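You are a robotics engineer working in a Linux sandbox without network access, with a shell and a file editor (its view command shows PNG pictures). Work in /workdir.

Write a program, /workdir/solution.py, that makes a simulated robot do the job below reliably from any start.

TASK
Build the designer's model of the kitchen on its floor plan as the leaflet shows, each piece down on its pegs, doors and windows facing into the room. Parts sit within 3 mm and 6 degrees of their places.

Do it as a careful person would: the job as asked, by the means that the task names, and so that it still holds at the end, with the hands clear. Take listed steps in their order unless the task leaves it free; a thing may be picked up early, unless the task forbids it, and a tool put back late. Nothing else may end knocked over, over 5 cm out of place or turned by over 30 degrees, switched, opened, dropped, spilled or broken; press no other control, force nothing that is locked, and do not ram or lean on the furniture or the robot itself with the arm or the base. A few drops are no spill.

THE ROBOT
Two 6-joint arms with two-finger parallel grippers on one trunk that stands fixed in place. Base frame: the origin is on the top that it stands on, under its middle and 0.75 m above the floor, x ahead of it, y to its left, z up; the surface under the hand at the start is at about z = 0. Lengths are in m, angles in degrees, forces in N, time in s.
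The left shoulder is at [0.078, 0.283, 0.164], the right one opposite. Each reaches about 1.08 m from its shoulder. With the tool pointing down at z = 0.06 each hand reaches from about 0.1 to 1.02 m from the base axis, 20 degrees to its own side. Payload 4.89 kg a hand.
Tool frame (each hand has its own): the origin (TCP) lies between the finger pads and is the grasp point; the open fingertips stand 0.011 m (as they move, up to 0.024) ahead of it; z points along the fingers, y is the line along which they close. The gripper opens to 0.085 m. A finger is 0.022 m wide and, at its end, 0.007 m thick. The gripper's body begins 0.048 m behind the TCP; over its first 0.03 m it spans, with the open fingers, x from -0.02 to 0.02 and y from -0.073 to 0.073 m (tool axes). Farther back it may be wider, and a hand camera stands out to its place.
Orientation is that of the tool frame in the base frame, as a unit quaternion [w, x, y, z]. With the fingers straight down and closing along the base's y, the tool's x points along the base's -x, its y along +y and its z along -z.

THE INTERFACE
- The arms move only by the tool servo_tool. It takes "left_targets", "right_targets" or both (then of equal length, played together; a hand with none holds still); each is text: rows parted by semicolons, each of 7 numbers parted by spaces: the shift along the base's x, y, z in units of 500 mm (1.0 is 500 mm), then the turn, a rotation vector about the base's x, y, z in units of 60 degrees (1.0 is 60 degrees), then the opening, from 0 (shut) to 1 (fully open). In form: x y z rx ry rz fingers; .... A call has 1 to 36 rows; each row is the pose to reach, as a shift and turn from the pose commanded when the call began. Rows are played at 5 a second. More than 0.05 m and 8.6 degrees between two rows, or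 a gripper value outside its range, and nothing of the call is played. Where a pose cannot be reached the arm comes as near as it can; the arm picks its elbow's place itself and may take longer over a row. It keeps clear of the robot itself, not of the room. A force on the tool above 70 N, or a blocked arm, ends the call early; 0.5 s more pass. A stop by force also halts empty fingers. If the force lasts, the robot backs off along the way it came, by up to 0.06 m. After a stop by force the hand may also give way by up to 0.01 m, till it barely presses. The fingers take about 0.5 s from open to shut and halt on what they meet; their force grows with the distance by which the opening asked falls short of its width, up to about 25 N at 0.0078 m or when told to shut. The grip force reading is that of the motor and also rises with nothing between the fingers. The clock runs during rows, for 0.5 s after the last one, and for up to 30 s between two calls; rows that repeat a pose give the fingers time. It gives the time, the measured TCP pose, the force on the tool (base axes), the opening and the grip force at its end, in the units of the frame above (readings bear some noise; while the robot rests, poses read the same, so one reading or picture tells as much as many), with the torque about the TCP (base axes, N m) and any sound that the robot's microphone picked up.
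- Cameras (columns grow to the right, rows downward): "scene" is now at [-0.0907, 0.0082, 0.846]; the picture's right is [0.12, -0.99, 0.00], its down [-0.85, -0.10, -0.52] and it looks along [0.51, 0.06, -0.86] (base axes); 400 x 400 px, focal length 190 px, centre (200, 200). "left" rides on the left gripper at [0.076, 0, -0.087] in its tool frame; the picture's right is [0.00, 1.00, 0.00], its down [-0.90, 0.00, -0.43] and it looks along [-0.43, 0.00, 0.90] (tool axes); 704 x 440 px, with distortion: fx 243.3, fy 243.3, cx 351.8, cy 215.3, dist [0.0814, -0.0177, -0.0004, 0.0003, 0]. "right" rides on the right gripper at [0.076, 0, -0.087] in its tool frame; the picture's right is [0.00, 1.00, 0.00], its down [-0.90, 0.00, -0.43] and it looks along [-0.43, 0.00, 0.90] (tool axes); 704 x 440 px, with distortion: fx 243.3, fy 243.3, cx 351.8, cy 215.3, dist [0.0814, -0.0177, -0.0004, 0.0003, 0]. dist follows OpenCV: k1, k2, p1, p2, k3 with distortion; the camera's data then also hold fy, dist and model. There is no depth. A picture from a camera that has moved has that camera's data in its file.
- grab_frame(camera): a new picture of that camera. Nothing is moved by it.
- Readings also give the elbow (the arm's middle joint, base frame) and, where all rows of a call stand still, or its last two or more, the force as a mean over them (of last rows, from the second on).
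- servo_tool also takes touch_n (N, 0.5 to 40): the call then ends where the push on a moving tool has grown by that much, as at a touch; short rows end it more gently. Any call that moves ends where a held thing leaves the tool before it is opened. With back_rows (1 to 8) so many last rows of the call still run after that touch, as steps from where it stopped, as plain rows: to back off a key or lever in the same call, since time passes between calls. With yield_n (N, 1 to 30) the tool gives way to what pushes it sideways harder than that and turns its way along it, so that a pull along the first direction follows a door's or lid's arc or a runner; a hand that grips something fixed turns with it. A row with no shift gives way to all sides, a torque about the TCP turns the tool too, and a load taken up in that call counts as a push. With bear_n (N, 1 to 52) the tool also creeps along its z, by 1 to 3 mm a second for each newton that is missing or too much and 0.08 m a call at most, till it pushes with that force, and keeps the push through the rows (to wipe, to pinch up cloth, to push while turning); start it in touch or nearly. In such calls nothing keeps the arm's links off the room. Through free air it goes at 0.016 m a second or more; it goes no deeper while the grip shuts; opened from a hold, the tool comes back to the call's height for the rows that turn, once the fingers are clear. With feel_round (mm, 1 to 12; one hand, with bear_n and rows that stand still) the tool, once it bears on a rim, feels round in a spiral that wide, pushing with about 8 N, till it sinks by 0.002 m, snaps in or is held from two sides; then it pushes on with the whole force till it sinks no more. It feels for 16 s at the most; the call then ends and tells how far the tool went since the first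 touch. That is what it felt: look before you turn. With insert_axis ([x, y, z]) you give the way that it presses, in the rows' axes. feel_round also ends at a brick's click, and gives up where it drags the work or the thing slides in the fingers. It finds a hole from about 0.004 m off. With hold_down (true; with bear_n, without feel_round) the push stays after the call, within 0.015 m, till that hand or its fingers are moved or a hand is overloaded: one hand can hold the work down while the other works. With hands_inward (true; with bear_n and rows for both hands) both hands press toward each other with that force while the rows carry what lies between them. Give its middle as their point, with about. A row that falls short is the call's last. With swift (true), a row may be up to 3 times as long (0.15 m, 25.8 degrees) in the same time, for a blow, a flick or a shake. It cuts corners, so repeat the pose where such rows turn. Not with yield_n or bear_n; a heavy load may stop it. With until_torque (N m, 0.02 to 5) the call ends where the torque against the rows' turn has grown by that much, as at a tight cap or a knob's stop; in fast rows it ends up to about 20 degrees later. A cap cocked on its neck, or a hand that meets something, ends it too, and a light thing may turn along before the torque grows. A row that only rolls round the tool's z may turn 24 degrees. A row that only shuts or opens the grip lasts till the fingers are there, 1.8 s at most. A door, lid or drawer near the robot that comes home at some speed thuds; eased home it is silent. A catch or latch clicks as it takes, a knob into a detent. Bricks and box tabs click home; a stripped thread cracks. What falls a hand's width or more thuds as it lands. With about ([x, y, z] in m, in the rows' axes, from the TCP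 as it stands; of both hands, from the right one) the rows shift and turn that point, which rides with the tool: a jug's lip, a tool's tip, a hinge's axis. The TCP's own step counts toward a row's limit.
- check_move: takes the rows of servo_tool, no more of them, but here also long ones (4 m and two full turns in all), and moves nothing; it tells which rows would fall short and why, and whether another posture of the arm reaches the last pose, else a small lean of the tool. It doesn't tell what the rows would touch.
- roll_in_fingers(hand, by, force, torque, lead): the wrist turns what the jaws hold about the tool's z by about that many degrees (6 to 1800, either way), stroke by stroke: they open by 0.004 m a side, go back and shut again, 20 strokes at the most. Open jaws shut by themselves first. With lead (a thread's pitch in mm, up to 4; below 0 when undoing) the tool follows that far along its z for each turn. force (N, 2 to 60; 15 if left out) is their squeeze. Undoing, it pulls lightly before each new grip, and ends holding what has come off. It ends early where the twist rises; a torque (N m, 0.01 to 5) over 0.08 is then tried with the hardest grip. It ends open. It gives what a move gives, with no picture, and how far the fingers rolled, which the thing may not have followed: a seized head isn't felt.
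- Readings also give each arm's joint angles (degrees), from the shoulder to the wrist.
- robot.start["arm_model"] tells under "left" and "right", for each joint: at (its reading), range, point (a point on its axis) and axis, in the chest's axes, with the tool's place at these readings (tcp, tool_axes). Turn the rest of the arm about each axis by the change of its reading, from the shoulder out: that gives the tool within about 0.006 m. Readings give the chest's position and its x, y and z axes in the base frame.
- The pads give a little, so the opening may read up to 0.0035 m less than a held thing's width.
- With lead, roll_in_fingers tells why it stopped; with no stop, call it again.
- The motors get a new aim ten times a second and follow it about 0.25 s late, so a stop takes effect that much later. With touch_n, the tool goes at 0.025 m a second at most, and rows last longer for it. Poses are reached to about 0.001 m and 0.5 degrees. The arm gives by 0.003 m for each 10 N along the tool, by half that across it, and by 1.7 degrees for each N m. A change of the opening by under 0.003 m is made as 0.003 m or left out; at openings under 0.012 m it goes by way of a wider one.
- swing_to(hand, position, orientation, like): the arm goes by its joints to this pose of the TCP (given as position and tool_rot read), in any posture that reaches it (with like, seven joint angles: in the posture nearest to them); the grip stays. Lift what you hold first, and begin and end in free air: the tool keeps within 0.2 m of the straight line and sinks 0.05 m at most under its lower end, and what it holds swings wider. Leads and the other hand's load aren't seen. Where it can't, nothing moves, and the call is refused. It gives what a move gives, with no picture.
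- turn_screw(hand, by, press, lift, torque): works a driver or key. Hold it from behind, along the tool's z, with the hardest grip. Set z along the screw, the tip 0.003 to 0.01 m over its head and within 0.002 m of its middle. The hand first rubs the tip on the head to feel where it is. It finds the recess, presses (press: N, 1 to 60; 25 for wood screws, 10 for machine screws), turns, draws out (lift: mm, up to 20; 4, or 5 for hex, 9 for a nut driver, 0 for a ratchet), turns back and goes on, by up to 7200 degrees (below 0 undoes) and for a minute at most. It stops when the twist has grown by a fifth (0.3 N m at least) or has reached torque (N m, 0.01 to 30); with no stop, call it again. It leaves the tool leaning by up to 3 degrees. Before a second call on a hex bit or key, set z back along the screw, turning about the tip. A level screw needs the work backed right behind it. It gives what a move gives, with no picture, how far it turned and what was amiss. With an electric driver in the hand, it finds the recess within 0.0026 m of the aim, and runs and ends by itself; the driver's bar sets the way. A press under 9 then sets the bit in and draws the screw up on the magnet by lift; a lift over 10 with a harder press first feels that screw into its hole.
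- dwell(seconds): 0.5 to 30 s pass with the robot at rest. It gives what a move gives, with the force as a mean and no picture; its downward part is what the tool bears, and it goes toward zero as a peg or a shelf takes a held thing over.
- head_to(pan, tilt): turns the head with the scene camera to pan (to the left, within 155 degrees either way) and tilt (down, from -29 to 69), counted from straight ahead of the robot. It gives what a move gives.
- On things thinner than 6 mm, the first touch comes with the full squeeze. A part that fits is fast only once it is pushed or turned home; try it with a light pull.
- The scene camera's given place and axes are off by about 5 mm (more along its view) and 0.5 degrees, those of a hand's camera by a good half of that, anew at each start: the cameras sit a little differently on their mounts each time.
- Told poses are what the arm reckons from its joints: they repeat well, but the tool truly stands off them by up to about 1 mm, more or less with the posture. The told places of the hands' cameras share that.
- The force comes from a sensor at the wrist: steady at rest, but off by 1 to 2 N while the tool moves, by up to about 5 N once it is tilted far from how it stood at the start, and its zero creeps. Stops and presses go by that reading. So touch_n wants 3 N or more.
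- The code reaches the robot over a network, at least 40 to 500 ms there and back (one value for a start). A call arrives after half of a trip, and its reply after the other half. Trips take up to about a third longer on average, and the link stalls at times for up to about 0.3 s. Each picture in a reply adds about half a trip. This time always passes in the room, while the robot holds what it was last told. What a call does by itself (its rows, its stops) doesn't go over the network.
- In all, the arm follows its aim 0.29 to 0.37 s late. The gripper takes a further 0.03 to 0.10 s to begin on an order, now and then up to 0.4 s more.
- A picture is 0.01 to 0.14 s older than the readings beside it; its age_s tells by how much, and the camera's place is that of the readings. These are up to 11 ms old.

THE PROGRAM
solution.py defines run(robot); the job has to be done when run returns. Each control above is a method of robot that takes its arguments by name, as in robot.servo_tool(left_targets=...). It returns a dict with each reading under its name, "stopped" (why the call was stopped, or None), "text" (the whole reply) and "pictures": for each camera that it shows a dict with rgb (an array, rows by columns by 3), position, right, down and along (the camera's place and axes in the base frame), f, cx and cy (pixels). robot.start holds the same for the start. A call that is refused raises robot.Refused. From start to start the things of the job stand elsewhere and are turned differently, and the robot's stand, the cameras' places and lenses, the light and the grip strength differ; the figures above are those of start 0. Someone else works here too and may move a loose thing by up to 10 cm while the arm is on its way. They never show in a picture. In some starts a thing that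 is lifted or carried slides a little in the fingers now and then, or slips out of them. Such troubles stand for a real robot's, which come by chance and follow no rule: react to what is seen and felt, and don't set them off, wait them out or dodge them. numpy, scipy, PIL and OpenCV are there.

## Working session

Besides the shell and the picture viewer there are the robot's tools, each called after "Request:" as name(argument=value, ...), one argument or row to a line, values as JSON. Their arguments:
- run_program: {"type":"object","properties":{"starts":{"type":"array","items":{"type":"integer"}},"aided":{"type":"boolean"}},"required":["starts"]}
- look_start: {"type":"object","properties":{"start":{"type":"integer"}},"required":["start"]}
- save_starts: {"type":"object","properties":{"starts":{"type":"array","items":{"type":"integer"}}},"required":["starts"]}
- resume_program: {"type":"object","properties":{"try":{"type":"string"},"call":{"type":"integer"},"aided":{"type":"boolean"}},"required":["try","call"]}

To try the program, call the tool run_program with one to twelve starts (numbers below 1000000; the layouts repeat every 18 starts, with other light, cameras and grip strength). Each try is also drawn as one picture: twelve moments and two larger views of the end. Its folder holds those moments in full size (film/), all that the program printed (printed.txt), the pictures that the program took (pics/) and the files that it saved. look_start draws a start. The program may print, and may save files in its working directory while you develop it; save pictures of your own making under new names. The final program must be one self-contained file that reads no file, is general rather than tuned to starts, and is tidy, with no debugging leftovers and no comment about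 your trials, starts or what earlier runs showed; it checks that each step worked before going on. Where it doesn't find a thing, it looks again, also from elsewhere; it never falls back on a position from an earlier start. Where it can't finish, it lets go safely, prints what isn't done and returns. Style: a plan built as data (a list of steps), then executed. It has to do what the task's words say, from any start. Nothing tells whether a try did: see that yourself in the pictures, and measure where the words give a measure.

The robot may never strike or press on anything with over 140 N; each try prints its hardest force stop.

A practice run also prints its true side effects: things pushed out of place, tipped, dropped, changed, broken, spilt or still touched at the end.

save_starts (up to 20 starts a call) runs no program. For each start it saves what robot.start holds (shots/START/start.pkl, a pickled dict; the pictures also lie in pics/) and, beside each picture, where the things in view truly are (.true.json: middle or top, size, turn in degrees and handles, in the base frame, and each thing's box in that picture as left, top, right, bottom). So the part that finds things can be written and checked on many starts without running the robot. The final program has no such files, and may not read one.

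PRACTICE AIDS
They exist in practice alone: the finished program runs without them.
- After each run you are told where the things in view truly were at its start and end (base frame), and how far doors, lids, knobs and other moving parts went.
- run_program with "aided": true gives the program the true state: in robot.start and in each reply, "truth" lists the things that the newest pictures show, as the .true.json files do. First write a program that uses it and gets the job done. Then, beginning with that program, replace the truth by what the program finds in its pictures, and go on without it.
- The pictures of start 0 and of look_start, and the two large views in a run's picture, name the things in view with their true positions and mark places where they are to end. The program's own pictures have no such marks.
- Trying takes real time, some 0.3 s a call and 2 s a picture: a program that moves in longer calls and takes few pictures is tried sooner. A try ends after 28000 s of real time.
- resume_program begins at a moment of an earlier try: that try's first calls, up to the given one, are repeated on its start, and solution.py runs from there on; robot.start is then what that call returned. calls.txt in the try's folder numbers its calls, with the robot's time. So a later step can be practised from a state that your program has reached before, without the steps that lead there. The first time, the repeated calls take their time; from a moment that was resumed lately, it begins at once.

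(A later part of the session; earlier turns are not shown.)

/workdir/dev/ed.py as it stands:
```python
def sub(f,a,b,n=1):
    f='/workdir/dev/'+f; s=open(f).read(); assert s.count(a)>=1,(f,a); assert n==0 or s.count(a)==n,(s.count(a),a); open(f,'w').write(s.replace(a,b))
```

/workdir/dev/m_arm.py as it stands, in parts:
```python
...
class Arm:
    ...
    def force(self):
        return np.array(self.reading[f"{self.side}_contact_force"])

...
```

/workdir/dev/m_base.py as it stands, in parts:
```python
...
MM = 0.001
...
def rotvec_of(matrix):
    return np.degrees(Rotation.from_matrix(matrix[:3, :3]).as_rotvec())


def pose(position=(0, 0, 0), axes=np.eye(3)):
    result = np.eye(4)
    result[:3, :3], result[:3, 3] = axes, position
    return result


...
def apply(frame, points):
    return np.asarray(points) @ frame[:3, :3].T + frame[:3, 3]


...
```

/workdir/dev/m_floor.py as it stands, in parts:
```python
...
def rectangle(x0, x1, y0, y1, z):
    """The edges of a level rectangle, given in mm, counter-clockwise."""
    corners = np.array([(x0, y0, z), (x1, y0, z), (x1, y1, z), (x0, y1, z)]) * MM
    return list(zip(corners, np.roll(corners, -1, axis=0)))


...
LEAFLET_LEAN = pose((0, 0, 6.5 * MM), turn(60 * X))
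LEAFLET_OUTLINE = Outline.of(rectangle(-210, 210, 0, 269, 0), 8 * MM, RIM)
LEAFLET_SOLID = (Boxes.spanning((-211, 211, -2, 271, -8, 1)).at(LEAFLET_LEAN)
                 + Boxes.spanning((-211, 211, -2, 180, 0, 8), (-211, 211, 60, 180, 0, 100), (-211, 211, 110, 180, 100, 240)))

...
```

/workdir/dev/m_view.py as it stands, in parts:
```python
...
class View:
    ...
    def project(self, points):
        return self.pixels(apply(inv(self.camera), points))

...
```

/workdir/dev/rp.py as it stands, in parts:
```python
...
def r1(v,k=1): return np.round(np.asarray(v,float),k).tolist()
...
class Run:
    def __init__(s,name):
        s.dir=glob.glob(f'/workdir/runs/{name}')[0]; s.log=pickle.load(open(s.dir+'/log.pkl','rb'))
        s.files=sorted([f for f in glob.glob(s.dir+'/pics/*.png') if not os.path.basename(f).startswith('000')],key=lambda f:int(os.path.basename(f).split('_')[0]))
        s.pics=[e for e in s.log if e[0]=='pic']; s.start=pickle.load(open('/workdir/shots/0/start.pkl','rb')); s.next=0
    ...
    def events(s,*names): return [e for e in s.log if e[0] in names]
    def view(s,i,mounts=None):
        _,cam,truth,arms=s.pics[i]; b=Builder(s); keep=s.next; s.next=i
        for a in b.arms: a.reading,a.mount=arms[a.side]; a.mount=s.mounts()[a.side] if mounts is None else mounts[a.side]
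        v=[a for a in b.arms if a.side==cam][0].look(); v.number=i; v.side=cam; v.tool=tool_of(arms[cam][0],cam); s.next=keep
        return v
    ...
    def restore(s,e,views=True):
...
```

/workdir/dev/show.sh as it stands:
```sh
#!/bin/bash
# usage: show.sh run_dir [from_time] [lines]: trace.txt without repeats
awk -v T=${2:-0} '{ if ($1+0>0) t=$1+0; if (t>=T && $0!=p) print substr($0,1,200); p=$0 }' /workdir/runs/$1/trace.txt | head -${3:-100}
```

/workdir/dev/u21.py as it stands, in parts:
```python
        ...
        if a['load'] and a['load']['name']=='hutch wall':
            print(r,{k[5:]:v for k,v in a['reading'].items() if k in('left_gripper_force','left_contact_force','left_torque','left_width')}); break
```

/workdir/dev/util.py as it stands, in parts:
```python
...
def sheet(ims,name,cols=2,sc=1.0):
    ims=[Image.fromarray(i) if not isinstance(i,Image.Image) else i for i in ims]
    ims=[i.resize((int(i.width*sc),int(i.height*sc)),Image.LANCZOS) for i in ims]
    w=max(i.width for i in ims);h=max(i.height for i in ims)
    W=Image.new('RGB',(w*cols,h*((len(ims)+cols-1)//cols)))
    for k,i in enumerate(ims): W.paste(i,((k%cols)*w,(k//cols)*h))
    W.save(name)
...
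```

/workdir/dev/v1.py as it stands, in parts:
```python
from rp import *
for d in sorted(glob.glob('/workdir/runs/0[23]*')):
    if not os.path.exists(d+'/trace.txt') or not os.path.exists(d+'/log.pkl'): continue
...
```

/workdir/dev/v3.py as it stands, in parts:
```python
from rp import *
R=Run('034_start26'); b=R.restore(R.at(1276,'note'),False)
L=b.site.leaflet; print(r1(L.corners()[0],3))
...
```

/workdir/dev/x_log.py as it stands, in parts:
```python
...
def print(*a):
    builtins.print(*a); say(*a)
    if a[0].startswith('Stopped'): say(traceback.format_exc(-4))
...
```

View /workdir/o.png

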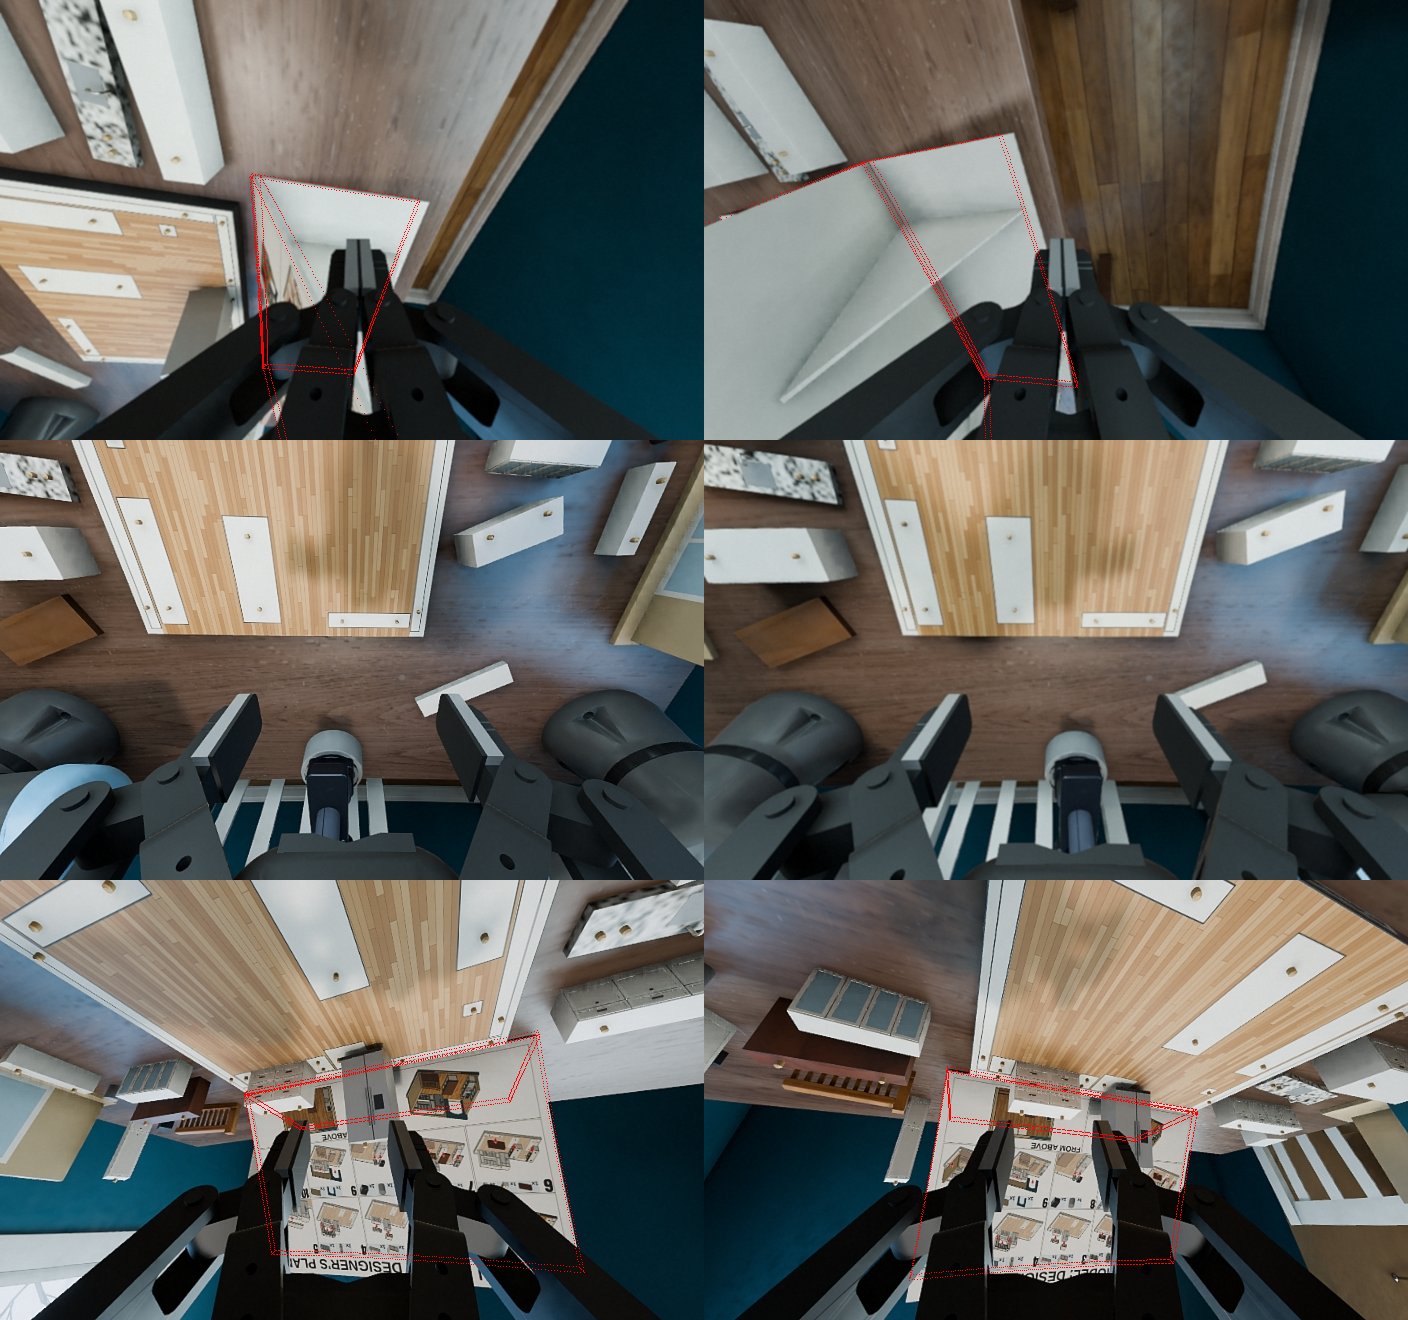

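```bash
cd /workdir; export OMP_NUM_THREADS=1 OPENBLAS_NUM_THREADS=1; cat > dev/v4.py <<'E'
from rp import *
ims=[]
def unw(v,F,xs,ys):
    g=np.stack(np.meshgrid(xs,ys),-1); P=apply(F,np.c_[g.reshape(-1,2)*MM,np.zeros(g.size//2)]); uv=v.project(P).reshape(*g.shape).astype(np.float32)
    im=cv2.remap(v.rgb.clip(0,255).astype(np.uint8),uv[...,0],uv[...,1],cv2.INTER_CUBIC)
    for k,y in enumerate(ys):
        if y%20==0: im[k,::6]=(255,0,0); cv2.putText(im,str(int(y)),(0,k),0,0.35,(255,255,0),1)
    return im
for name,pics in (('034_start26',(38,34,0)),('034_start23',(0,10))):
    R=Run(name); b=R.restore(R.events('plan')[0],False); L=b.site.leaflet
    F=pose(L.middles[0],L.axes[0])@pose((0,-0.1345,0.0035))
    for i in pics: ims.append(unw(R.view(i),F,np.arange(-240,240,1.),np.arange(380,-20,-1.)))
    if '26' in name: ims.append(unw(R.view(94),pose(L.middles[1],L.axes[1])@pose((0,-0.089,0)),np.arange(-240,240,1.),np.arange(380,-20,-1.)))
sheet(ims,'o.png',3,1.0)
E
python dev/v4.py
```

```text
(no output)
```

View /workdir/o.png

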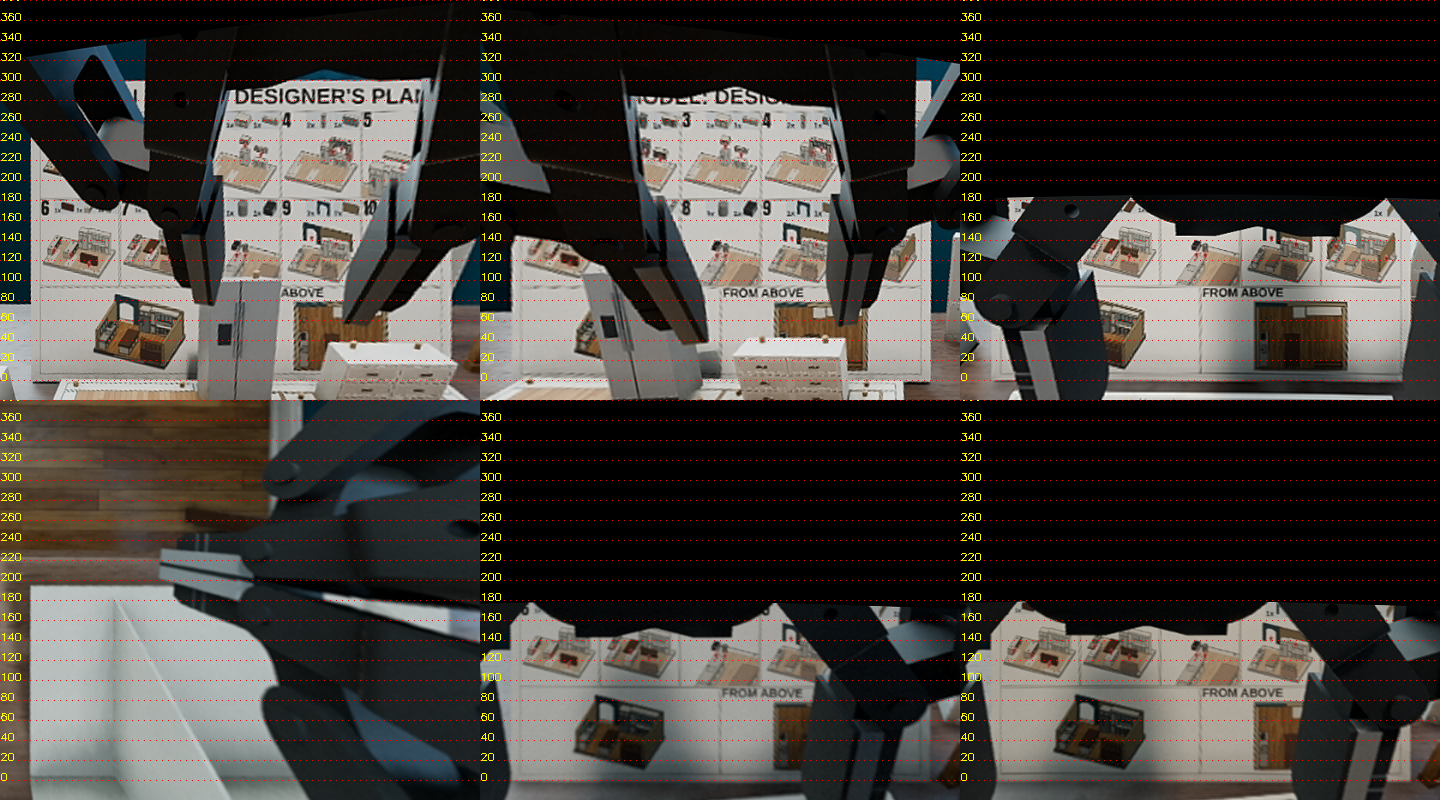

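```bash
cd /workdir/dev; python - <<'E'
from ed import sub
sub('m_floor.py',"rectangle(-210, 210, 0, 269, 0)","rectangle(-210, 210, 0, 300, 0)")
sub('m_floor.py',"(-211, 211, -2, 271, -8, 1)","(-211, 211, -2, 303, -8, 1)")
sub('m_floor.py',"(-211, 211, -2, 180, 0, 8), (-211, 211, 60, 180, 0, 100), (-211, 211, 110, 180, 100, 240)","(-211, 211, -2, 197, 0, 8), (-211, 211, 60, 197, 0, 100), (-211, 211, 130, 180, 100, 230)")
E
cd /workdir; dev/show.sh 034_start20 1860 26 | cut -c1-190; echo; dev/show.sh 034_start27 1600 400 | grep -n "hutch\|arch" | head -3
```

```text
 1867   over 0.93 true-est [-0.5,-0.0,0.0] 179
 1899   sight* 0.92 0.88 0.55/0.51/66 SLID 0.74/0.75/77 at [-24.1,8.4,185.8][0.2,6.2,-0.3] slid [-0.3,-0.0,-4.6][-0.0,6.6,-0.2] sd1.0 true [0.7,9.7,-19.5] -180
 1912   sight* 0.89 0.89 0.36/0.37/137 SLID 0.79/0.64/141 at [-21.9,8.7,6.4][-0.0,5.5,0.0] slid [-1.2,-0.2,-5.4][-0.0,12.3,-0.2] sd1.0 true [0.5,8.4,-23.4] 180
 1917   sight* 0.85 0.89 0.40/0.36/183 SLID 0.70/0.66/146 at [16.8,2.8,21.7][0.4,-7.7,1.2] slid [-0.4,0.1,-8.0][0.0,5.2,0.3] sd1.0 true [3.9,9.4,-31.8] -179
 1929   push True [0.1,1.4,0.6] 0.6 [0.0,1.3,0.5] 1.3 [0.1,1.3,0.8] 1.2 [-0.2,1.1,4.5] 2.3
 1929   sight* 0.86 0.88 0.68/0.64/179 at [-1.5,0.5,4.4][0.1,0.6,-0.2] slid [0.3,0.2,-3.9][-0.0,6.3,-0.1] sd1.0 true [4.8,4.4,-15.3] -178
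 1932   sight* 0.85 0.89 0.38/0.43/177 SLID 0.72/0.59/179 at [-6.8,0.6,8.9][0.0,2.9,-0.1] slid [-0.2,0.1,-3.6][0.1,8.0,-0.1] sd1.0 true [4.5,5.9,-18.0] -178
 1941   push False [0.5,0.1,4.6] 1.5
 1942 Trouble: the hutch wall has tipped in the fingers.
 1956   set down [0.6,0.43,0.0]
 2010 STOPPED stopped in row 14 (left hand): the force on the tool changed by as much as was asked; the commanded pose now lies on the
 2025 examine hutch wall True 0.93 -> 0.95 [0.6,0.43,0.07] true-est [0.5,-0.2,0.0] -180
 2025 PICK hutch wall left [0.6,0.43,0.07] w12 o28 contact [-103.0,0.0,125.0] lean 0 merit -1.06
 2057   over 0.95 true-est [0.4,-0.1,0.0] -180
 2110 Trouble: the hutch wall has tipped in the fingers.
 2119   set down [0.63,0.43,0.0]
 2178 STOPPED stopped in row 15 (left hand): the force on the tool changed by as much as was asked; the commanded pose now lies on the
 2181   suspects ['crown molding']
 2207   stands crown molding False 0.36/0.33/441 [-0.3,-0.1,-1.1][0.0,0.5,-0.3] looks 3 true [119.4,-11.8,-50.0] -178
 2207 The crown molding isn't down on its pegs.
 2222   stands pantry False 0.44/0.39/399 [-1.5,0.8,-0.7][0.1,0.3,-0.6] looks 3 true [63.3,-6.5,-19.5] 0
 2222 The pantry isn't down on its pegs.
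 2237 examine hutch wall True 0.95 -> 0.94 [0.62,0.42,0.07] true-est [0.0,0.2,0.0] -180
 2249 detect [0.4,0.84,0.2,0.64] missing ['pantry', 'crown molding'] [('patio', 95, '[0.37,-0.377,0.07]', '[0.0,0.0,1.0]'), ('hutch', 93, '[0.625,0.425,0.07]', '[0.0,0.0,1.0]'), ('crown', 62
 2271 examine crown molding False 0.63 -> 0.43 [0.44,0.23,0.04] true-est [121.8,-284.6,63.6] 92
 2290 detect [0.4,0.84,0.2,0.64] missing ['pantry', 'crown molding'] [('patio', 95, '[0.37,-0.377,0.07]', '[0.0,0.0,1.0]'), ('hutch', 93, '[0.625,0.425,0.07]', '[0.0,0.0,1.0]'), ('pantr', 53

8: 1672   stands hutch wall True 0.77/0.77/94 [-0.2,0.1,0.2][-0.5,0.0,-0.4] looks 0 true [62.2,4.6,-26.0] -179
9: 1672 PICK arch left [0.4,0.49,0.08] w12 o28 contact [-0.0,0.0,126.0] lean 0 merit 0.97
10: 1688 Trouble: the arch isn't where it was.
```

```bash
cd /workdir; dev/show.sh 034_start27 1400 200 | sed -n '/PICK hutch/,$p' | head -22 | cut -c1-190; for r in runs/03[34]*/trace.txt; do echo $r; sed -n '/PICK hutch/,/stands hutch/p' $r | grep "PICK\|sight" | sed -n '1p;2p;$p' | cut -c1-170; done 2>/dev/null | head -40
```

```text
 1428 PICK hutch wall left [0.4,0.54,0.08] w12 o28 contact [-103.0,0.0,125.0] lean 0 merit -1.06
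 1473   over 0.87 true-est [0.2,-0.1,0.0] 0
 1506 Trouble: the hutch wall has tipped in the fingers.
 1515   set down [0.58,-0.32,0.0]
 1538 STOPPED stopped in row 17 (left hand): the force on the tool changed by as much as was asked; the commanded pose now lies on the
 1557 examine hutch wall True 0.87 -> 0.92 [0.57,-0.33,0.07] true-est [0.1,0.3,0.0] -180
 1557 PICK hutch wall right [0.57,-0.33,0.07] w12 o28 contact [-103.0,0.0,125.0] lean 0 merit -1.06
 1587   over 0.93 true-est [-0.1,0.4,0.0] -180
 1634   sight* 0.84 0.85 0.46/0.57/56 SLID 0.67/0.73/57 at [-10.4,10.1,196.4][-0.2,2.3,0.1] slid [3.6,0.4,-0.0][-0.0,2.2,0.3] sd3.7 true [0.3,22.0,-35.7] -180
 1646   sight* 0.74 0.85 0.38/0.29/117 SLID 0.98/0.96/143 at [-11.0,8.7,7.5][0.2,4.0,-0.2] slid [1.2,-0.2,-2.6][-0.0,6.5,-0.1] sd1.0 true [0.7,5.0,-12.9] -180
 1651   sight* 0.82 0.85 0.45/0.33/146 SLID 0.82/0.78/149 at [-5.8,3.0,4.6][0.4,2.1,0.8] slid [0.2,0.5,-3.4][-0.0,8.9,0.5] sd1.1 true [2.8,6.2,-18.6] -178
 1657   push False [0.4,-1.0,4.2] 1.2
 1658   sight* 0.82 0.85 0.49/0.30/150 SLID 0.54/0.71/157 at [-2.7,0.6,3.4][0.2,0.6,-0.0] slid [-1.8,0.8,-7.1][-0.0,9.5,0.4] sd1.1 true [4.9,7.1,-23.3] -178
 1667   push True [-0.1,-0.9,0.3] -0.3 [0.1,-0.5,0.2] 0.4 [-0.3,-0.2,0.9] 0.5 [-0.3,-1.7,5.8] 2.0
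 1667   sight* 0.79 0.86 0.52/0.40/157 SLID 0.58/0.70/156 at [-0.9,-1.0,2.1][0.1,-0.5,-0.4] slid [-4.3,-0.1,-6.3][0.0,9.5,-0.0] sd1.1 true [5.1,7.5,-22.8] -178
 1672   stands hutch wall True 0.77/0.77/94 [-0.2,0.1,0.2][-0.5,0.0,-0.4] looks 0 true [62.2,4.6,-26.0] -179
 1672 PICK arch left [0.4,0.49,0.08] w12 o28 contact [-0.0,0.0,126.0] lean 0 merit 0.97
 1688 Trouble: the arch isn't where it was.
 1699 examine arch True 0.85 -> 0.98 [0.39,0.49,0.08] true-est [-0.6,-0.3,0.0] -0
 1699 PICK arch left [0.39,0.49,0.08] w12 o28 contact [-0.0,0.0,126.0] lean 0 merit 0.97
 1708   over 0.97 true-est None
 1739   sight* 0.82 0.78 0.86/0.88/100 at [-8.2,-1.7,144.8][-0.4,0.1,0.0] slid [-0.3,-0.3,-0.8][0.3,0.1,0.2] sd0.6 true None
runs/033_start25/trace.txt
 1535 PICK hutch wall left [0.35,0.51,0.08] w12 o28 contact [-103.0,0.0,125.0] lean 0 merit -1.06
 1605   sight* 0.93 0.90 0.97/0.98/67 at [-10.6,9.8,200.2][0.0,0.3,0.0] slid [-0.7,-0.1,-0.0][0.0,0.5,-0.0] sd1.0 true [-0.4,0.1,-0.5] 1
 1632   sight* 0.91 0.89 0.99/0.97/186 at [-0.1,0.1,0.0][-0.0,-0.1,-0.0] slid [-0.2,-0.4,-0.1][-0.0,0.6,-0.1] sd0.8 true [-1.1,1.0,-0.9] 0
runs/033_start29/trace.txt
runs/033_start30/trace.txt
runs/033_start31/trace.txt
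 1870 PICK hutch wall left [0.37,0.41,0.08] w12 o28 contact [-103.0,0.0,125.0] lean 0 merit -1.06
 1932   sight* 0.91 0.88 1.00/1.00/64 at [-10.9,10.1,200.0][-0.4,0.3,0.0] slid [-0.2,-0.4,-0.3][0.0,0.1,0.0] sd1.0 true [0.3,0.6,-0.0] 180
 1958   sight* 0.89 0.88 0.98/0.94/196 at [0.4,0.0,-0.2][0.0,-0.1,-0.2] slid [-0.5,-0.2,-0.7][-0.0,0.2,-0.0] sd0.7 true [1.0,0.5,-0.1] 180
runs/033_start35/trace.txt
 1511 PICK hutch wall left [0.35,0.52,0.08] w12 o28 contact [103.0,0.0,125.0] lean 0 merit -1.06
 1580   sight* 0.94 0.91 0.98/0.99/63 at [-10.4,9.2,198.5][0.1,0.8,-0.1] slid [0.2,0.3,-0.5][-0.0,-0.5,-0.1] sd1.0 true [0.1,0.0,-1.1] 180
 1608   sight* 0.90 0.91 0.95/0.88/181 at [0.2,0.2,-0.2][0.3,-0.0,-0.0] slid [-0.1,0.4,-1.3][0.0,-0.6,-0.0] sd0.9 true [-0.2,0.2,-1.6] 180
runs/033_start40/trace.txt
 1817 PICK hutch wall left [0.44,0.54,0.08] w12 o28 contact [-103.0,0.0,125.0] lean 0 merit -1.06
 1882   sight* 0.93 0.80 0.99/0.99/68 at [-9.8,11.0,200.3][-0.0,0.1,0.2] slid [-0.5,0.1,-0.3][-0.0,0.0,0.1] sd1.0 true [0.7,-0.5,-0.1] 1
 1912   sight* 0.91 0.77 0.97/0.93/186 at [0.1,0.3,-0.3][0.1,-0.1,-0.1] slid [0.5,0.0,-1.4][0.0,0.1,0.0] sd0.8 true [-0.2,0.3,-0.5] -0
runs/034_start20/trace.txt
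 1834 PICK hutch wall left [0.32,0.53,0.08] w12 o28 contact [-103.0,0.0,125.0] lean 0 merit -1.06
 1899   sight* 0.92 0.88 0.55/0.51/66 SLID 0.74/0.75/77 at [-24.1,8.4,185.8][0.2,6.2,-0.3] slid [-0.3,-0.0,-4.6][-0.0,6.6,-0.2] sd1.0 true [0.7,9.7,-19.5] -180
 2025 PICK hutch wall left [0.6,0.43,0.07] w12 o28 contact [-103.0,0.0,125.0] lean 0 merit -1.06
runs/034_start23/trace.txt
 2115 PICK hutch wall left [0.33,0.4,0.08] w12 o28 contact [103.0,0.0,125.0] lean 0 merit -1.06
 2193   sight* 0.92 0.88 0.65/0.72/62 SLID 1.00/1.00/63 at [-20.9,9.3,191.0][-0.0,5.5,-0.2] slid [-0.6,0.1,-0.3][0.0,-5.5,-0.1] sd1.0 true [0.1,4.1,-8.7] -0
 2224   sight* 0.87 0.89 0.99/0.99/190 at [0.0,0.5,0.0][0.2,-0.1,0.1] slid [-1.3,-0.1,-0.7][0.1,-5.5,-0.2] sd0.7 true [0.2,2.8,-10.2] 0
runs/034_start26/trace.txt
runs/034_start27/trace.txt
 1428 PICK hutch wall left [0.4,0.54,0.08] w12 o28 contact [-103.0,0.0,125.0] lean 0 merit -1.06
 1557 PICK hutch wall right [0.57,-0.33,0.07] w12 o28 contact [-103.0,0.0,125.0] lean 0 merit -1.06
 1667   sight* 0.79 0.86 0.52/0.40/157 SLID 0.58/0.70/156 at [-0.9,-1.0,2.1][0.1,-0.5,-0.4] slid [-4.3,-0.1,-6.3][0.0,9.5,-0.0] sd1.1 true [5.1,7.5,-22.8] -178
```

```bash
cd /workdir; export OMP_NUM_THREADS=1 OPENBLAS_NUM_THREADS=1; cat > dev/v5.py <<'E'
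from rp import *
for d in sorted(glob.glob('/workdir/runs/0[23]*')):
    if not os.path.exists(d+'/trace.txt') or not os.path.exists(d+'/log.pkl'): continue
    R=Run(os.path.basename(d)); out=[]; forces=[]; last={}; n=0; hutch=[]
    for e in R.log:
        if e[0]=='lifted':
            n+=1; a=e[1]['arms'][e[2][0]]; forces.append(a['reading'][e[2][0]+'_gripper_force'])
            if 'hutch' in a['load']['name']: hutch.append((forces[-1],a['reading'][e[2][0]+'_width'],r1(a['reading'][e[2][0]+'_torque'],2),r1(a['reading'][e[2][0]+'_contact_force'],1)))
        if e[0]=='push':
            a=e[1]['arms'][e[2][0]]; l=a['load']; g=l['grip']; sl=pose(-g['contact'])@g['tool']@l['hold']@pose(g['contact'])
            last[n]=(l['name'][:8],sl)
    for k,(name,sl) in last.items():
        if np.linalg.norm(sl[:3,3])>2.5*MM or np.linalg.norm(rotvec_of(sl))>3: out.append(name+str(np.round(sl[:3,3]/MM).astype(int).tolist()).replace(' ','')+'%.0f'%np.linalg.norm(rotvec_of(sl)))
    if forces: print(os.path.basename(d),n,'F%.0f'%np.median(forces),' '.join(out),'| hutch',hutch[:1])
E
python dev/v5.py
```

```text
027_start18 21 F34 china cu[0,0,-4]0 crown mo[0,0,-3]0 window w[0,0,-5]0 | hutch [(33.6, 0.012, [0.01, -0.17, -0.01], [0.2, 0.0, -2.0])]
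027_start19 21 F29 window w[1,-1,-3]0 | hutch [(28.8, 0.0119, [-0.06, -0.27, -0.03], [-0.5, 0.4, -2.6])]
027_start21 23 F29 patio do[0,0,-3]0 | hutch [(28.9, 0.012, [0.0, 0.23, -0.01], [0.3, 0.0, -2.4])]
027_start22 20 F44 island b[1,1,-4]0 microwav[-4,0,-6]3 | hutch []
030_start10 22 F32  | hutch [(31.7, 0.012, [0.11, -0.23, 0.02], [-0.2, -1.1, -1.7])]
030_start13 21 F34 fridge[0,0,-7]0 fridge c[0,0,-6]1 china cu[0,1,-6]0 crown mo[0,0,-4]0 knee wal[0,0,-7]0 | hutch [(33.9, 0.0119, [-0.04, -0.23, 0.01], [-0.3, 0.0, -2.6])]
030_start14 20 F24  | hutch [(23.5, 0.012, [-0.07, -0.23, -0.02], [-0.2, 0.8, -3.4])]
030_start15 21 F45  | hutch [(44.6, 0.0122, [0.02, -0.11, -0.03], [0.4, 0.2, -1.5])]
030_start16 21 F34  | hutch [(33.7, 0.012, [-0.14, -0.11, -0.04], [0.8, 0.8, -1.4])]
030_start24 22 F36 island t[0,3,-1]0 patio do[0,-2,-1]1 | hutch [(35.6, 0.012, [0.14, -0.08, -0.06], [0.6, -0.5, -1.8])]
031_start14 4 F24 hutch wa[-1,0,-1]5 | hutch [(23.6, 0.012, [-0.06, -0.12, 0.0], [0.5, 0.8, -3.3])]
033_start25 22 F44 china cu[0,0,-5]0 pantry[0,0,-8]0 sink uni[0,0,-8]0 | hutch [(44.1, 0.0119, [-0.14, 0.19, -0.01], [0.0, 0.8, -1.0])]
033_start29 16 F29 crown mo[-1,0,-3]0 island b[0,0,-5]0 sink uni[0,0,-8]0 | hutch []
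033_start30 15 F21  | hutch []
033_start31 26 F40 china cu[0,0,-6]0 | hutch [(39.3, 0.012, [0.13, -0.24, 0.0], [-0.4, -1.3, -2.7])]
033_start35 21 F33  | hutch [(32.9, 0.0118, [0.18, 0.25, -0.04], [0.3, -1.3, -3.1])]
033_start40 23 F32 island b[0,1,-7]0 sink cou[0,0,-6]0 patio do[0,-1,-11]1 window w[0,-1,-11]0 | hutch [(31.7, 0.012, [0.0, 0.2, -0.07], [0.1, -0.1, -3.3])]
034_start20 23 F22 pantry[1,0,-5]0 pantry[0,-1,-3]0 balustra[-1,0,-4]2 sink cou[0,-1,-3]0 hutch wa[0,0,-4]8 | hutch [(21.6, 0.012, [-0.13, -0.3, -0.02], [-0.6, 0.7, -1.6])]
034_start23 23 F44 balustra[-1,0,-3]2 hutch wa[-1,0,0]5 arch[1,1,-5]0 | hutch [(43.6, 0.012, [-0.01, -0.1, 0.01], [0.8, 0.1, -2.9])]
034_start26 2 F37  | hutch []
034_start27 32 F24 hutch wa[-2,1,-7]10 | hutch [(23.7, 0.0119, [0.03, 0.13, -0.01], [0.8, 0.1, -2.4])]
```

```bash
cd /workdir; sed -n 1,335p dev/m_view.py
```

```text
# ----------------------------------------------------------------------------
# Pictures, and fitting the edges of a known shape to them
# ----------------------------------------------------------------------------

def nudged(frame, values):
    """A pose moved along and turned about its own axes: three shifts, three turns."""
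    return frame @ pose(values[:3], turn(values[3:6]))


class View:
    """A picture with its camera's pose, and what of it the robot itself covers."""

    def __init__(self, picture, mount=np.zeros(6), covers=()):
        self.rgb = picture["rgb"].astype(np.float32)
        self.focal = np.array([picture["f"], picture.get("fy", picture["f"])])
        self.centre = np.array([picture["cx"], picture["cy"]])
        self.lens = np.asarray(picture.get("dist", np.zeros(5)), float)
        axes = np.column_stack([picture["right"], picture["down"], picture["along"]])
        self.told = pose(picture["position"], Rotation.from_matrix(axes).as_matrix())
        self.camera = nudged(self.told, mount)
        self.free = self.uncovered(covers)

    @property
    def eye(self):
        return self.camera[:3, 3]

    def uncovered(self, covers, coarse=4):
        rows, columns = self.rgb.shape[:2]
        grid = np.mgrid[:rows:coarse, :columns:coarse][::-1].transpose(1, 2, 0) + (coarse - 1) / 2
        matrix = np.array([[self.focal[0], 0, self.centre[0]], [0, self.focal[1], self.centre[1]], Z])
        flat = cv2.undistortPoints(grid.reshape(-1, 1, 2), matrix, self.lens).reshape(-1, 2)
        far = apply(self.camera, unit(np.column_stack([flat, np.ones(len(flat))])))
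        covered = np.zeros(len(far), bool)
        for solid in covers:
            covered |= solid.hide(self.eye, far)
        covered = ndimage.binary_dilation(covered.reshape(grid.shape[:2]))
        free = ~np.kron(covered, np.ones((coarse, coarse), bool))[:rows, :columns]
        free[:3] = free[-3:] = free[:, :3] = free[:, -3:] = False
        return free

    def pixels(self, points):
        """Where points of the camera's own frame show; off the picture if they don't."""
        depth = points[..., 2]
        x, y = (points[..., i] / np.maximum(depth, 1e-6) for i in (0, 1))
        square = x * x + y * y
        shown = (depth > 0.01) & (square < 3.0)
        square = np.minimum(square, 3.0)
        k1, k2, p1, p2, k3 = self.lens
        bulge = 1 + square * (k1 + square * (k2 + square * k3))
        bent = np.stack([x * bulge + 2 * p1 * x * y + p2 * (square + 2 * x * x),
                         y * bulge + 2 * p2 * x * y + p1 * (square + 2 * y * y)], axis=-1)
        return np.where(shown[..., None], bent * self.focal + self.centre, -50.0)

    def project(self, points):
        return self.pixels(apply(inv(self.camera), points))

    def shows(self, pixels):
        rows, columns = self.free.shape
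        return self.free[np.clip(pixels[..., 1] + 0.5, 0, rows - 1).astype(int),
                         np.clip(pixels[..., 0] + 0.5, 0, columns - 1).astype(int)]

    def colours(self, pixels, how=cv2.INTER_CUBIC):
        maps = pixels.reshape(-1, pixels.shape[-2], 2).astype(np.float32)
        found = cv2.remap(self.rgb, maps, None, how, borderMode=cv2.BORDER_REPLICATE)
        return found.reshape(*pixels.shape[:-1], 3)

    def find_edges(self, pixels, normals, radius, rising):
        """Along each normal: the offset of the best edge within the radius, its strength and its log contrast."""
        steps = np.arange(-radius - 3, radius + 3.01, 0.5)
        lines = pixels[:, None] + steps[:, None] * normals[:, None]
        sideways = (normals[:, ::-1] * [1, -1])[:, None]
        profile = sum(self.colours(lines + shift * sideways) for shift in (-1, 0, 1)) / 3
        slope = 2 * ndimage.gaussian_filter1d(profile, 1.3, axis=1, order=1)
        strength = np.where(rising[:, None], np.maximum(slope @ [0.2, 0.3, 0.5], 0), np.sqrt((slope ** 2).mean(2)))
        before, here, after = strength[:, 5:-7], strength[:, 6:-6], strength[:, 7:-5]
        offsets = steps[6:-6]
        peak = (here >= before) & (here > after)
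        merit = peak * np.sqrt(here) * np.exp(-(offsets / radius) ** 2)
        best = np.arange(len(pixels)), merit.argmax(1)
        bend = np.minimum(before[best] - 2 * here[best] + after[best], -1e-6)
        fine = 0.25 * (before[best] - after[best]) / bend
        level = np.log(np.maximum(profile.mean(2), 3))
        contrast = np.clip(level[best[0], best[1] + 11] - level[best[0], best[1] + 1], -1.3, 1.3)
        return offsets[best[1]] + np.clip(fine, -0.25, 0.25), here[best] * peak[best], contrast


# Sorts of edges: a body's; the rim of a bright, flat area; an inked line round such an area.  The last
# two run counter-clockwise.  In a blurred picture an inked line shows some pixels to its bright side,
# and any other edge some to its dark side for each unit of log contrast.
BODY, RIM, INK = range(3)
FAINT_EDGE, BLUR_SHIFTS, BLUR_DOUBTS = 2.0, np.array([0.6, 0.3]), (0.3, 0.15)


@dataclass
class Outline:
    """Sample points on a shape's edges, with each edge's direction and sort, and the shape's solid."""
    points: np.ndarray
    ways: np.ndarray
    sorts: np.ndarray
    solid: Boxes = field(default_factory=Boxes)

    @classmethod
    def of(cls, edges, step, sort):
        points, ways = [], []
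        for start, end in np.asarray(edges, float):
            length = np.linalg.norm(end - start)
            inset = min(1.5 * MM, 0.3 * length) * unit(end - start)
            samples = spaced(start + inset, end - inset, min(step, max(length / 6, 2 * MM)))
            points += list(samples)
            ways += [unit(end - start)] * len(samples)
        return cls(np.reshape(points, (-1, 3)), np.reshape(ways, (-1, 3)), np.full(len(points), sort))

    @classmethod
    def of_blocks(cls, blocks, solid):
        """The outer edges of blocks that may adjoin each other."""
        edges = [(corners[i], corners[i | bit]) for corners in blocks.corners()
                 for bit in (4, 2, 1) for i in range(8) if not i & bit]
        whole = cls.of(edges, 3 * MM, BODY)
        first, second = np.roll(whole.ways, 1, axis=1), np.roll(whole.ways, 2, axis=1)
        filled = sum((solid.distances(whole.points + 0.6 * MM * (a * first + b * second)) == 0).any(0)
                     for a in (-1, 1) for b in (-1, 1))
        return cls(whole.points[filled == 1], whole.ways[filled == 1], whole.sorts[filled == 1], solid)

    @classmethod
    def of_drum(cls, radius, height):
        """The two rims of an upright cylinder."""
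        spokes = np.array([turn(angle * Z) @ X for angle in range(0, 360, 12)])
        core = Boxes([height / 2 * Z] * 6, [turn(angle * Z) for angle in range(0, 90, 15)],
                     [(0.7 * radius, 0.7 * radius, height / 2)] * 6)
        return cls(np.vstack([radius * spokes, radius * spokes + height * Z]), np.tile(np.cross(Z, spokes), (2, 1)),
                   np.full(2 * len(spokes), BODY), core)

    def __add__(self, other):
        return Outline(np.vstack([self.points, other.points]), np.vstack([self.ways, other.ways]),
                       np.r_[self.sorts, other.sorts], self.solid + other.solid)

    def at(self, frame):
        return Outline(apply(frame, self.points), self.ways @ frame[:3, :3].T, self.sorts, self.solid.at(frame))

    def only(self, chosen):
        return Outline(self.points[chosen], self.ways[chosen], self.sorts[chosen], self.solid)

    def seen(self, view, frame, others):
        """The samples that a view shows of the shape at a pose."""
        points = apply(frame, self.points)
        index = np.flatnonzero(view.shows(view.project(points)))
        blockers = self.solid.grown(-0.15 * MM).at(frame) + others
        return index[~blockers.hide(view.eye, points[index])]

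    def crowded(self, view, frame, index):
        """Which of some samples lie on inner edges, too near the shape's border to show apart from it."""
        eye = apply(inv(frame), view.eye)
        rays = unit(self.points[index] - eye)
        pixel = unit(np.cross(rays, self.ways[index])) / view.focal[0]
        near, far = (self.solid.hide(eye, eye + rays + count * pixel) & self.solid.hide(eye, eye + rays - count * pixel)
                     for count in (0.05, 3.5))
        return near & ~far


@dataclass
class Match:
    """What one view says about an outline: for each sample, where the edge was found."""
    view: View
    index: np.ndarray
    normals: np.ndarray
    found: np.ndarray
    strength: np.ndarray
    blur: np.ndarray         # how each of the two blur shifts bears on each sample
    misses: np.ndarray = None

    @property
    def hits(self):
        return (self.strength > FAINT_EDGE) & (np.abs(self.misses) < 1.0)


def match_edges(outline, view, frame, others, radius, shift):
    index = outline.seen(view, frame, others)
    points = apply(frame, outline.points[index])
    pixels = view.project(points)
    tangents = view.project(points + MM * outline.ways[index] @ frame[:3, :3].T) - pixels
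    scale = MM * view.focal[0] / np.linalg.norm(points - view.eye, axis=1)
    keep = np.linalg.norm(tangents, axis=1) > 0.3 * scale
    if (outline.sorts == BODY).all():
        keep &= ~outline.crowded(view, frame, index)
    index, pixels, normals = index[keep], pixels[keep] + shift, unit(tangents[keep])[:, ::-1] * [1, -1]
    if len(index) < 3:
        return None
    offsets, strength, contrast = view.find_edges(pixels, normals, radius, outline.sorts[index] != BODY)
    inked = outline.sorts[index] == INK
    return Match(view, index, normals, pixels + offsets[:, None] * normals, strength,
                 np.column_stack([inked, -contrast * ~inked]))


def fit_outline(outline, views, frame_for, doubts, radii, others=Boxes(), slack=1e-3):
    """Adjust values, which start at zero, till the outline lies on the pictures' edges.

    frame_for(values, view) is the shape's pose as that view sees it; doubts tell how far each value may
    well be off, and slack how many pixels each picture may be; radii are the search widths, in pixels,
    of the successive rounds.  Returns the values, their covariance and the last round's matches.
    """
    count, steps = len(doubts), np.diag(doubts) * 1e-3
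    doubts = np.r_[doubts, BLUR_DOUBTS, np.full(2 * len(views), slack)]
    values, stiffness, matches = np.zeros(len(doubts)), np.diag(doubts ** -2), []

    def misses_at(trial):
        return np.concatenate([((m.view.project(apply(frame_for(trial, m.view), outline.points[m.index])) - m.found)
                                * m.normals).sum(1) + m.blur @ BLUR_SHIFTS for m in matches])

    for radius in radii:
        matches = [match_edges(outline, view, frame_for(values[:count], view), others, radius, shift)
                   for view, shift in zip(views, values[count + 2:].reshape(-1, 2))]
        matches = [m for m in matches if m]
        if not matches:
            break
        misses = misses_at(values[:count])
        plain = np.vstack([np.hstack([m.blur] + [m.normals * (view is m.view) for view in views]) for m in matches])
        slopes = np.column_stack([(misses_at(values[:count] + step) - misses) / step.sum() for step in steps] + [plain])
        misses += plain @ values[count:]
        trust = np.clip((np.concatenate([m.strength for m in matches]) - FAINT_EDGE) / 6, 0, 1)
        change = np.zeros(len(doubts))
        for softness in np.array([0.5, 0.3, 0.2, 0.15, 0.15]) * radius + 0.15:
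            weights = trust / (1 + ((misses + slopes @ change) / softness) ** 2) ** 2
            stiffness = slopes.T @ (weights[:, None] * slopes) + np.diag(doubts ** -2)
            change = -np.linalg.solve(stiffness, slopes.T @ (weights * misses) + values / doubts ** 2)
        values = values + change
        ends = np.cumsum([len(m.index) for m in matches])[:-1]
        for m, part in zip(matches, np.split(misses + slopes @ change, ends)):
            m.misses = part
    return values[:count], np.linalg.inv(stiffness)[:count, :count], matches


def share_hit(matches):
    """The share of the expected edge points that were found in place."""
    return np.concatenate([m.hits for m in matches]).mean() if matches else 0.0


@dataclass
class Fit:
    """A fitted pose, with the covariance of its six values."""
    pose: np.ndarray
    covariance: np.ndarray
    index: np.ndarray        # the outline's samples that should show,
    hits: np.ndarray         # whether each was found in place,
    axes: np.ndarray         # and along which of the shape's axes its edge runs

    @property
    def count(self):
        return len(self.hits)

    @property
    def share(self):
        return self.hits.sum() / max(self.count, 1)

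    @property
    def even_share(self):
        """The share, with the short edges counting about as much as the long ones."""
        weights = 1 / (np.bincount(self.axes)[self.axes] + 10)
        return weights @ self.hits / max(weights.sum(), 1e-6)

    @property
    def merit(self):
        """The even share, taken with doubt where few points show."""
        return self.even_share * self.count / (self.count + 12)


def fit_pose(outline, views, guess, doubts, radii, others=Boxes(), about=(0, 0, 0), slack=1e-3):
    """Fit a shape's whole pose; the doubts are along and about its own axes, at a point of it."""
    def frame_for(values, _=None):
        return nudged(guess @ pose(about), values) @ pose(np.negative(about))

    values, covariance, matches = fit_outline(outline, views, frame_for, doubts, radii, others, slack)
    index = np.array([k for m in matches for k in m.index], int)
    return Fit(frame_for(values), covariance, index, np.array([hit for m in matches for hit in m.hits], bool),
               np.abs(outline.ways[index]).argmax(1))


def slid(frame, values):
    """A pose shifted on the table and turned about the vertical."""
    return pose(frame[:3, 3] + [values[0], values[1], 0], turn(values[2] * Z) @ frame[:3, :3])


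CELL = 2 * MM


def grid_over(x0, x1, y0, y1):
    """Points of a level plane: x runs with the columns and y with the rows."""
    return np.dstack(np.meshgrid(np.arange(x0, x1, CELL), np.arange(y0, y1, CELL))).astype(np.float32)


def edge_field(views, height, grid):
    """Edges at a height on which the views agree, as complex numbers at twice their normal's angle."""
    points = np.dstack([grid, np.full(grid.shape[:2], height, np.float32)])
    total, weight = np.zeros(grid.shape[:2], np.complex64), np.full(grid.shape[:2], 0.5, np.float32)
    for view in views:
        coarse = view.project(points[::4, ::4]).astype(np.float32)
        near = (np.linalg.norm(points[::4, ::4] - view.eye, axis=2) < 0.55) & view.shows(coarse)
        if not near.any():
            continue
        part = tuple(slice(4 * span.start, 4 * span.stop) for span in ndimage.find_objects(near.astype(int))[0])
        pixels = view.project(points[part])
        level = cv2.GaussianBlur(np.log(view.colours(pixels, cv2.INTER_LINEAR) + 12), (0, 0), 0.6)
        slope = cv2.Sobel(level, -1, 1, 0, scale=1 / 8) + 1j * cv2.Sobel(level, -1, 0, 1, scale=1 / 8)
        square = (slope ** 2).sum(2) / 3
        shown = cv2.erode(view.shows(pixels).astype(np.uint8), np.ones((5, 5)))
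        total[part] += shown * square / (cv2.dilate(np.abs(square), np.ones((3, 3))) + 0.04 ** 2)
        weight[part] += shown
    return total / weight


class Turned:
    """An edge field laid anew along a yaw, for scoring rectangles that are turned that way."""

    def __init__(self, edges, grid, yaw):
        rows, columns = edges.shape
        self.yaw, axes = yaw, turn(yaw * Z)[:2, :2]
        corners = np.array([(0, 0), (columns, 0), (0, rows), (columns, rows)]) @ axes
        first, size = corners.min(0), np.ptp(corners, axis=0).astype(int) + 1
        self.frame = flat_pose(*(grid[0, 0] + CELL * axes @ first), 0, yaw)
        across = (edges * np.exp(-2j * np.radians(yaw))).real.astype(np.float32)
        self.across = cv2.warpAffine(across, np.column_stack([axes, axes @ first]), tuple(size),
                                     flags=cv2.INTER_LINEAR | cv2.WARP_INVERSE_MAP)

    def sides(self, x0, x1, y0, y1):
        """For each cell as the origin: how well each side of a rectangle, in mm, lies on an edge."""
        x0, x1, y0, y1 = np.multiply((x0, x1, y0, y1), MM / CELL)
        along_y = cv2.blur(self.across, (1, int(y1 - y0 - 1) | 1))
        along_x = cv2.blur(-self.across, (int(x1 - x0 - 1) | 1, 1))
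        x, y = (x0 + x1) / 2, (y0 + y1) / 2
        return [cv2.warpAffine(image, np.array([(1, 0, -dx), (0, 1, -dy)]), image.shape[::-1])
                for image, dx, dy in ((along_y, x0, y), (along_y, x1, y), (along_x, x, y0), (along_x, x, y1))]

    def place(self, row, column):
        return self.frame @ pose((column * CELL, row * CELL, 0))
```

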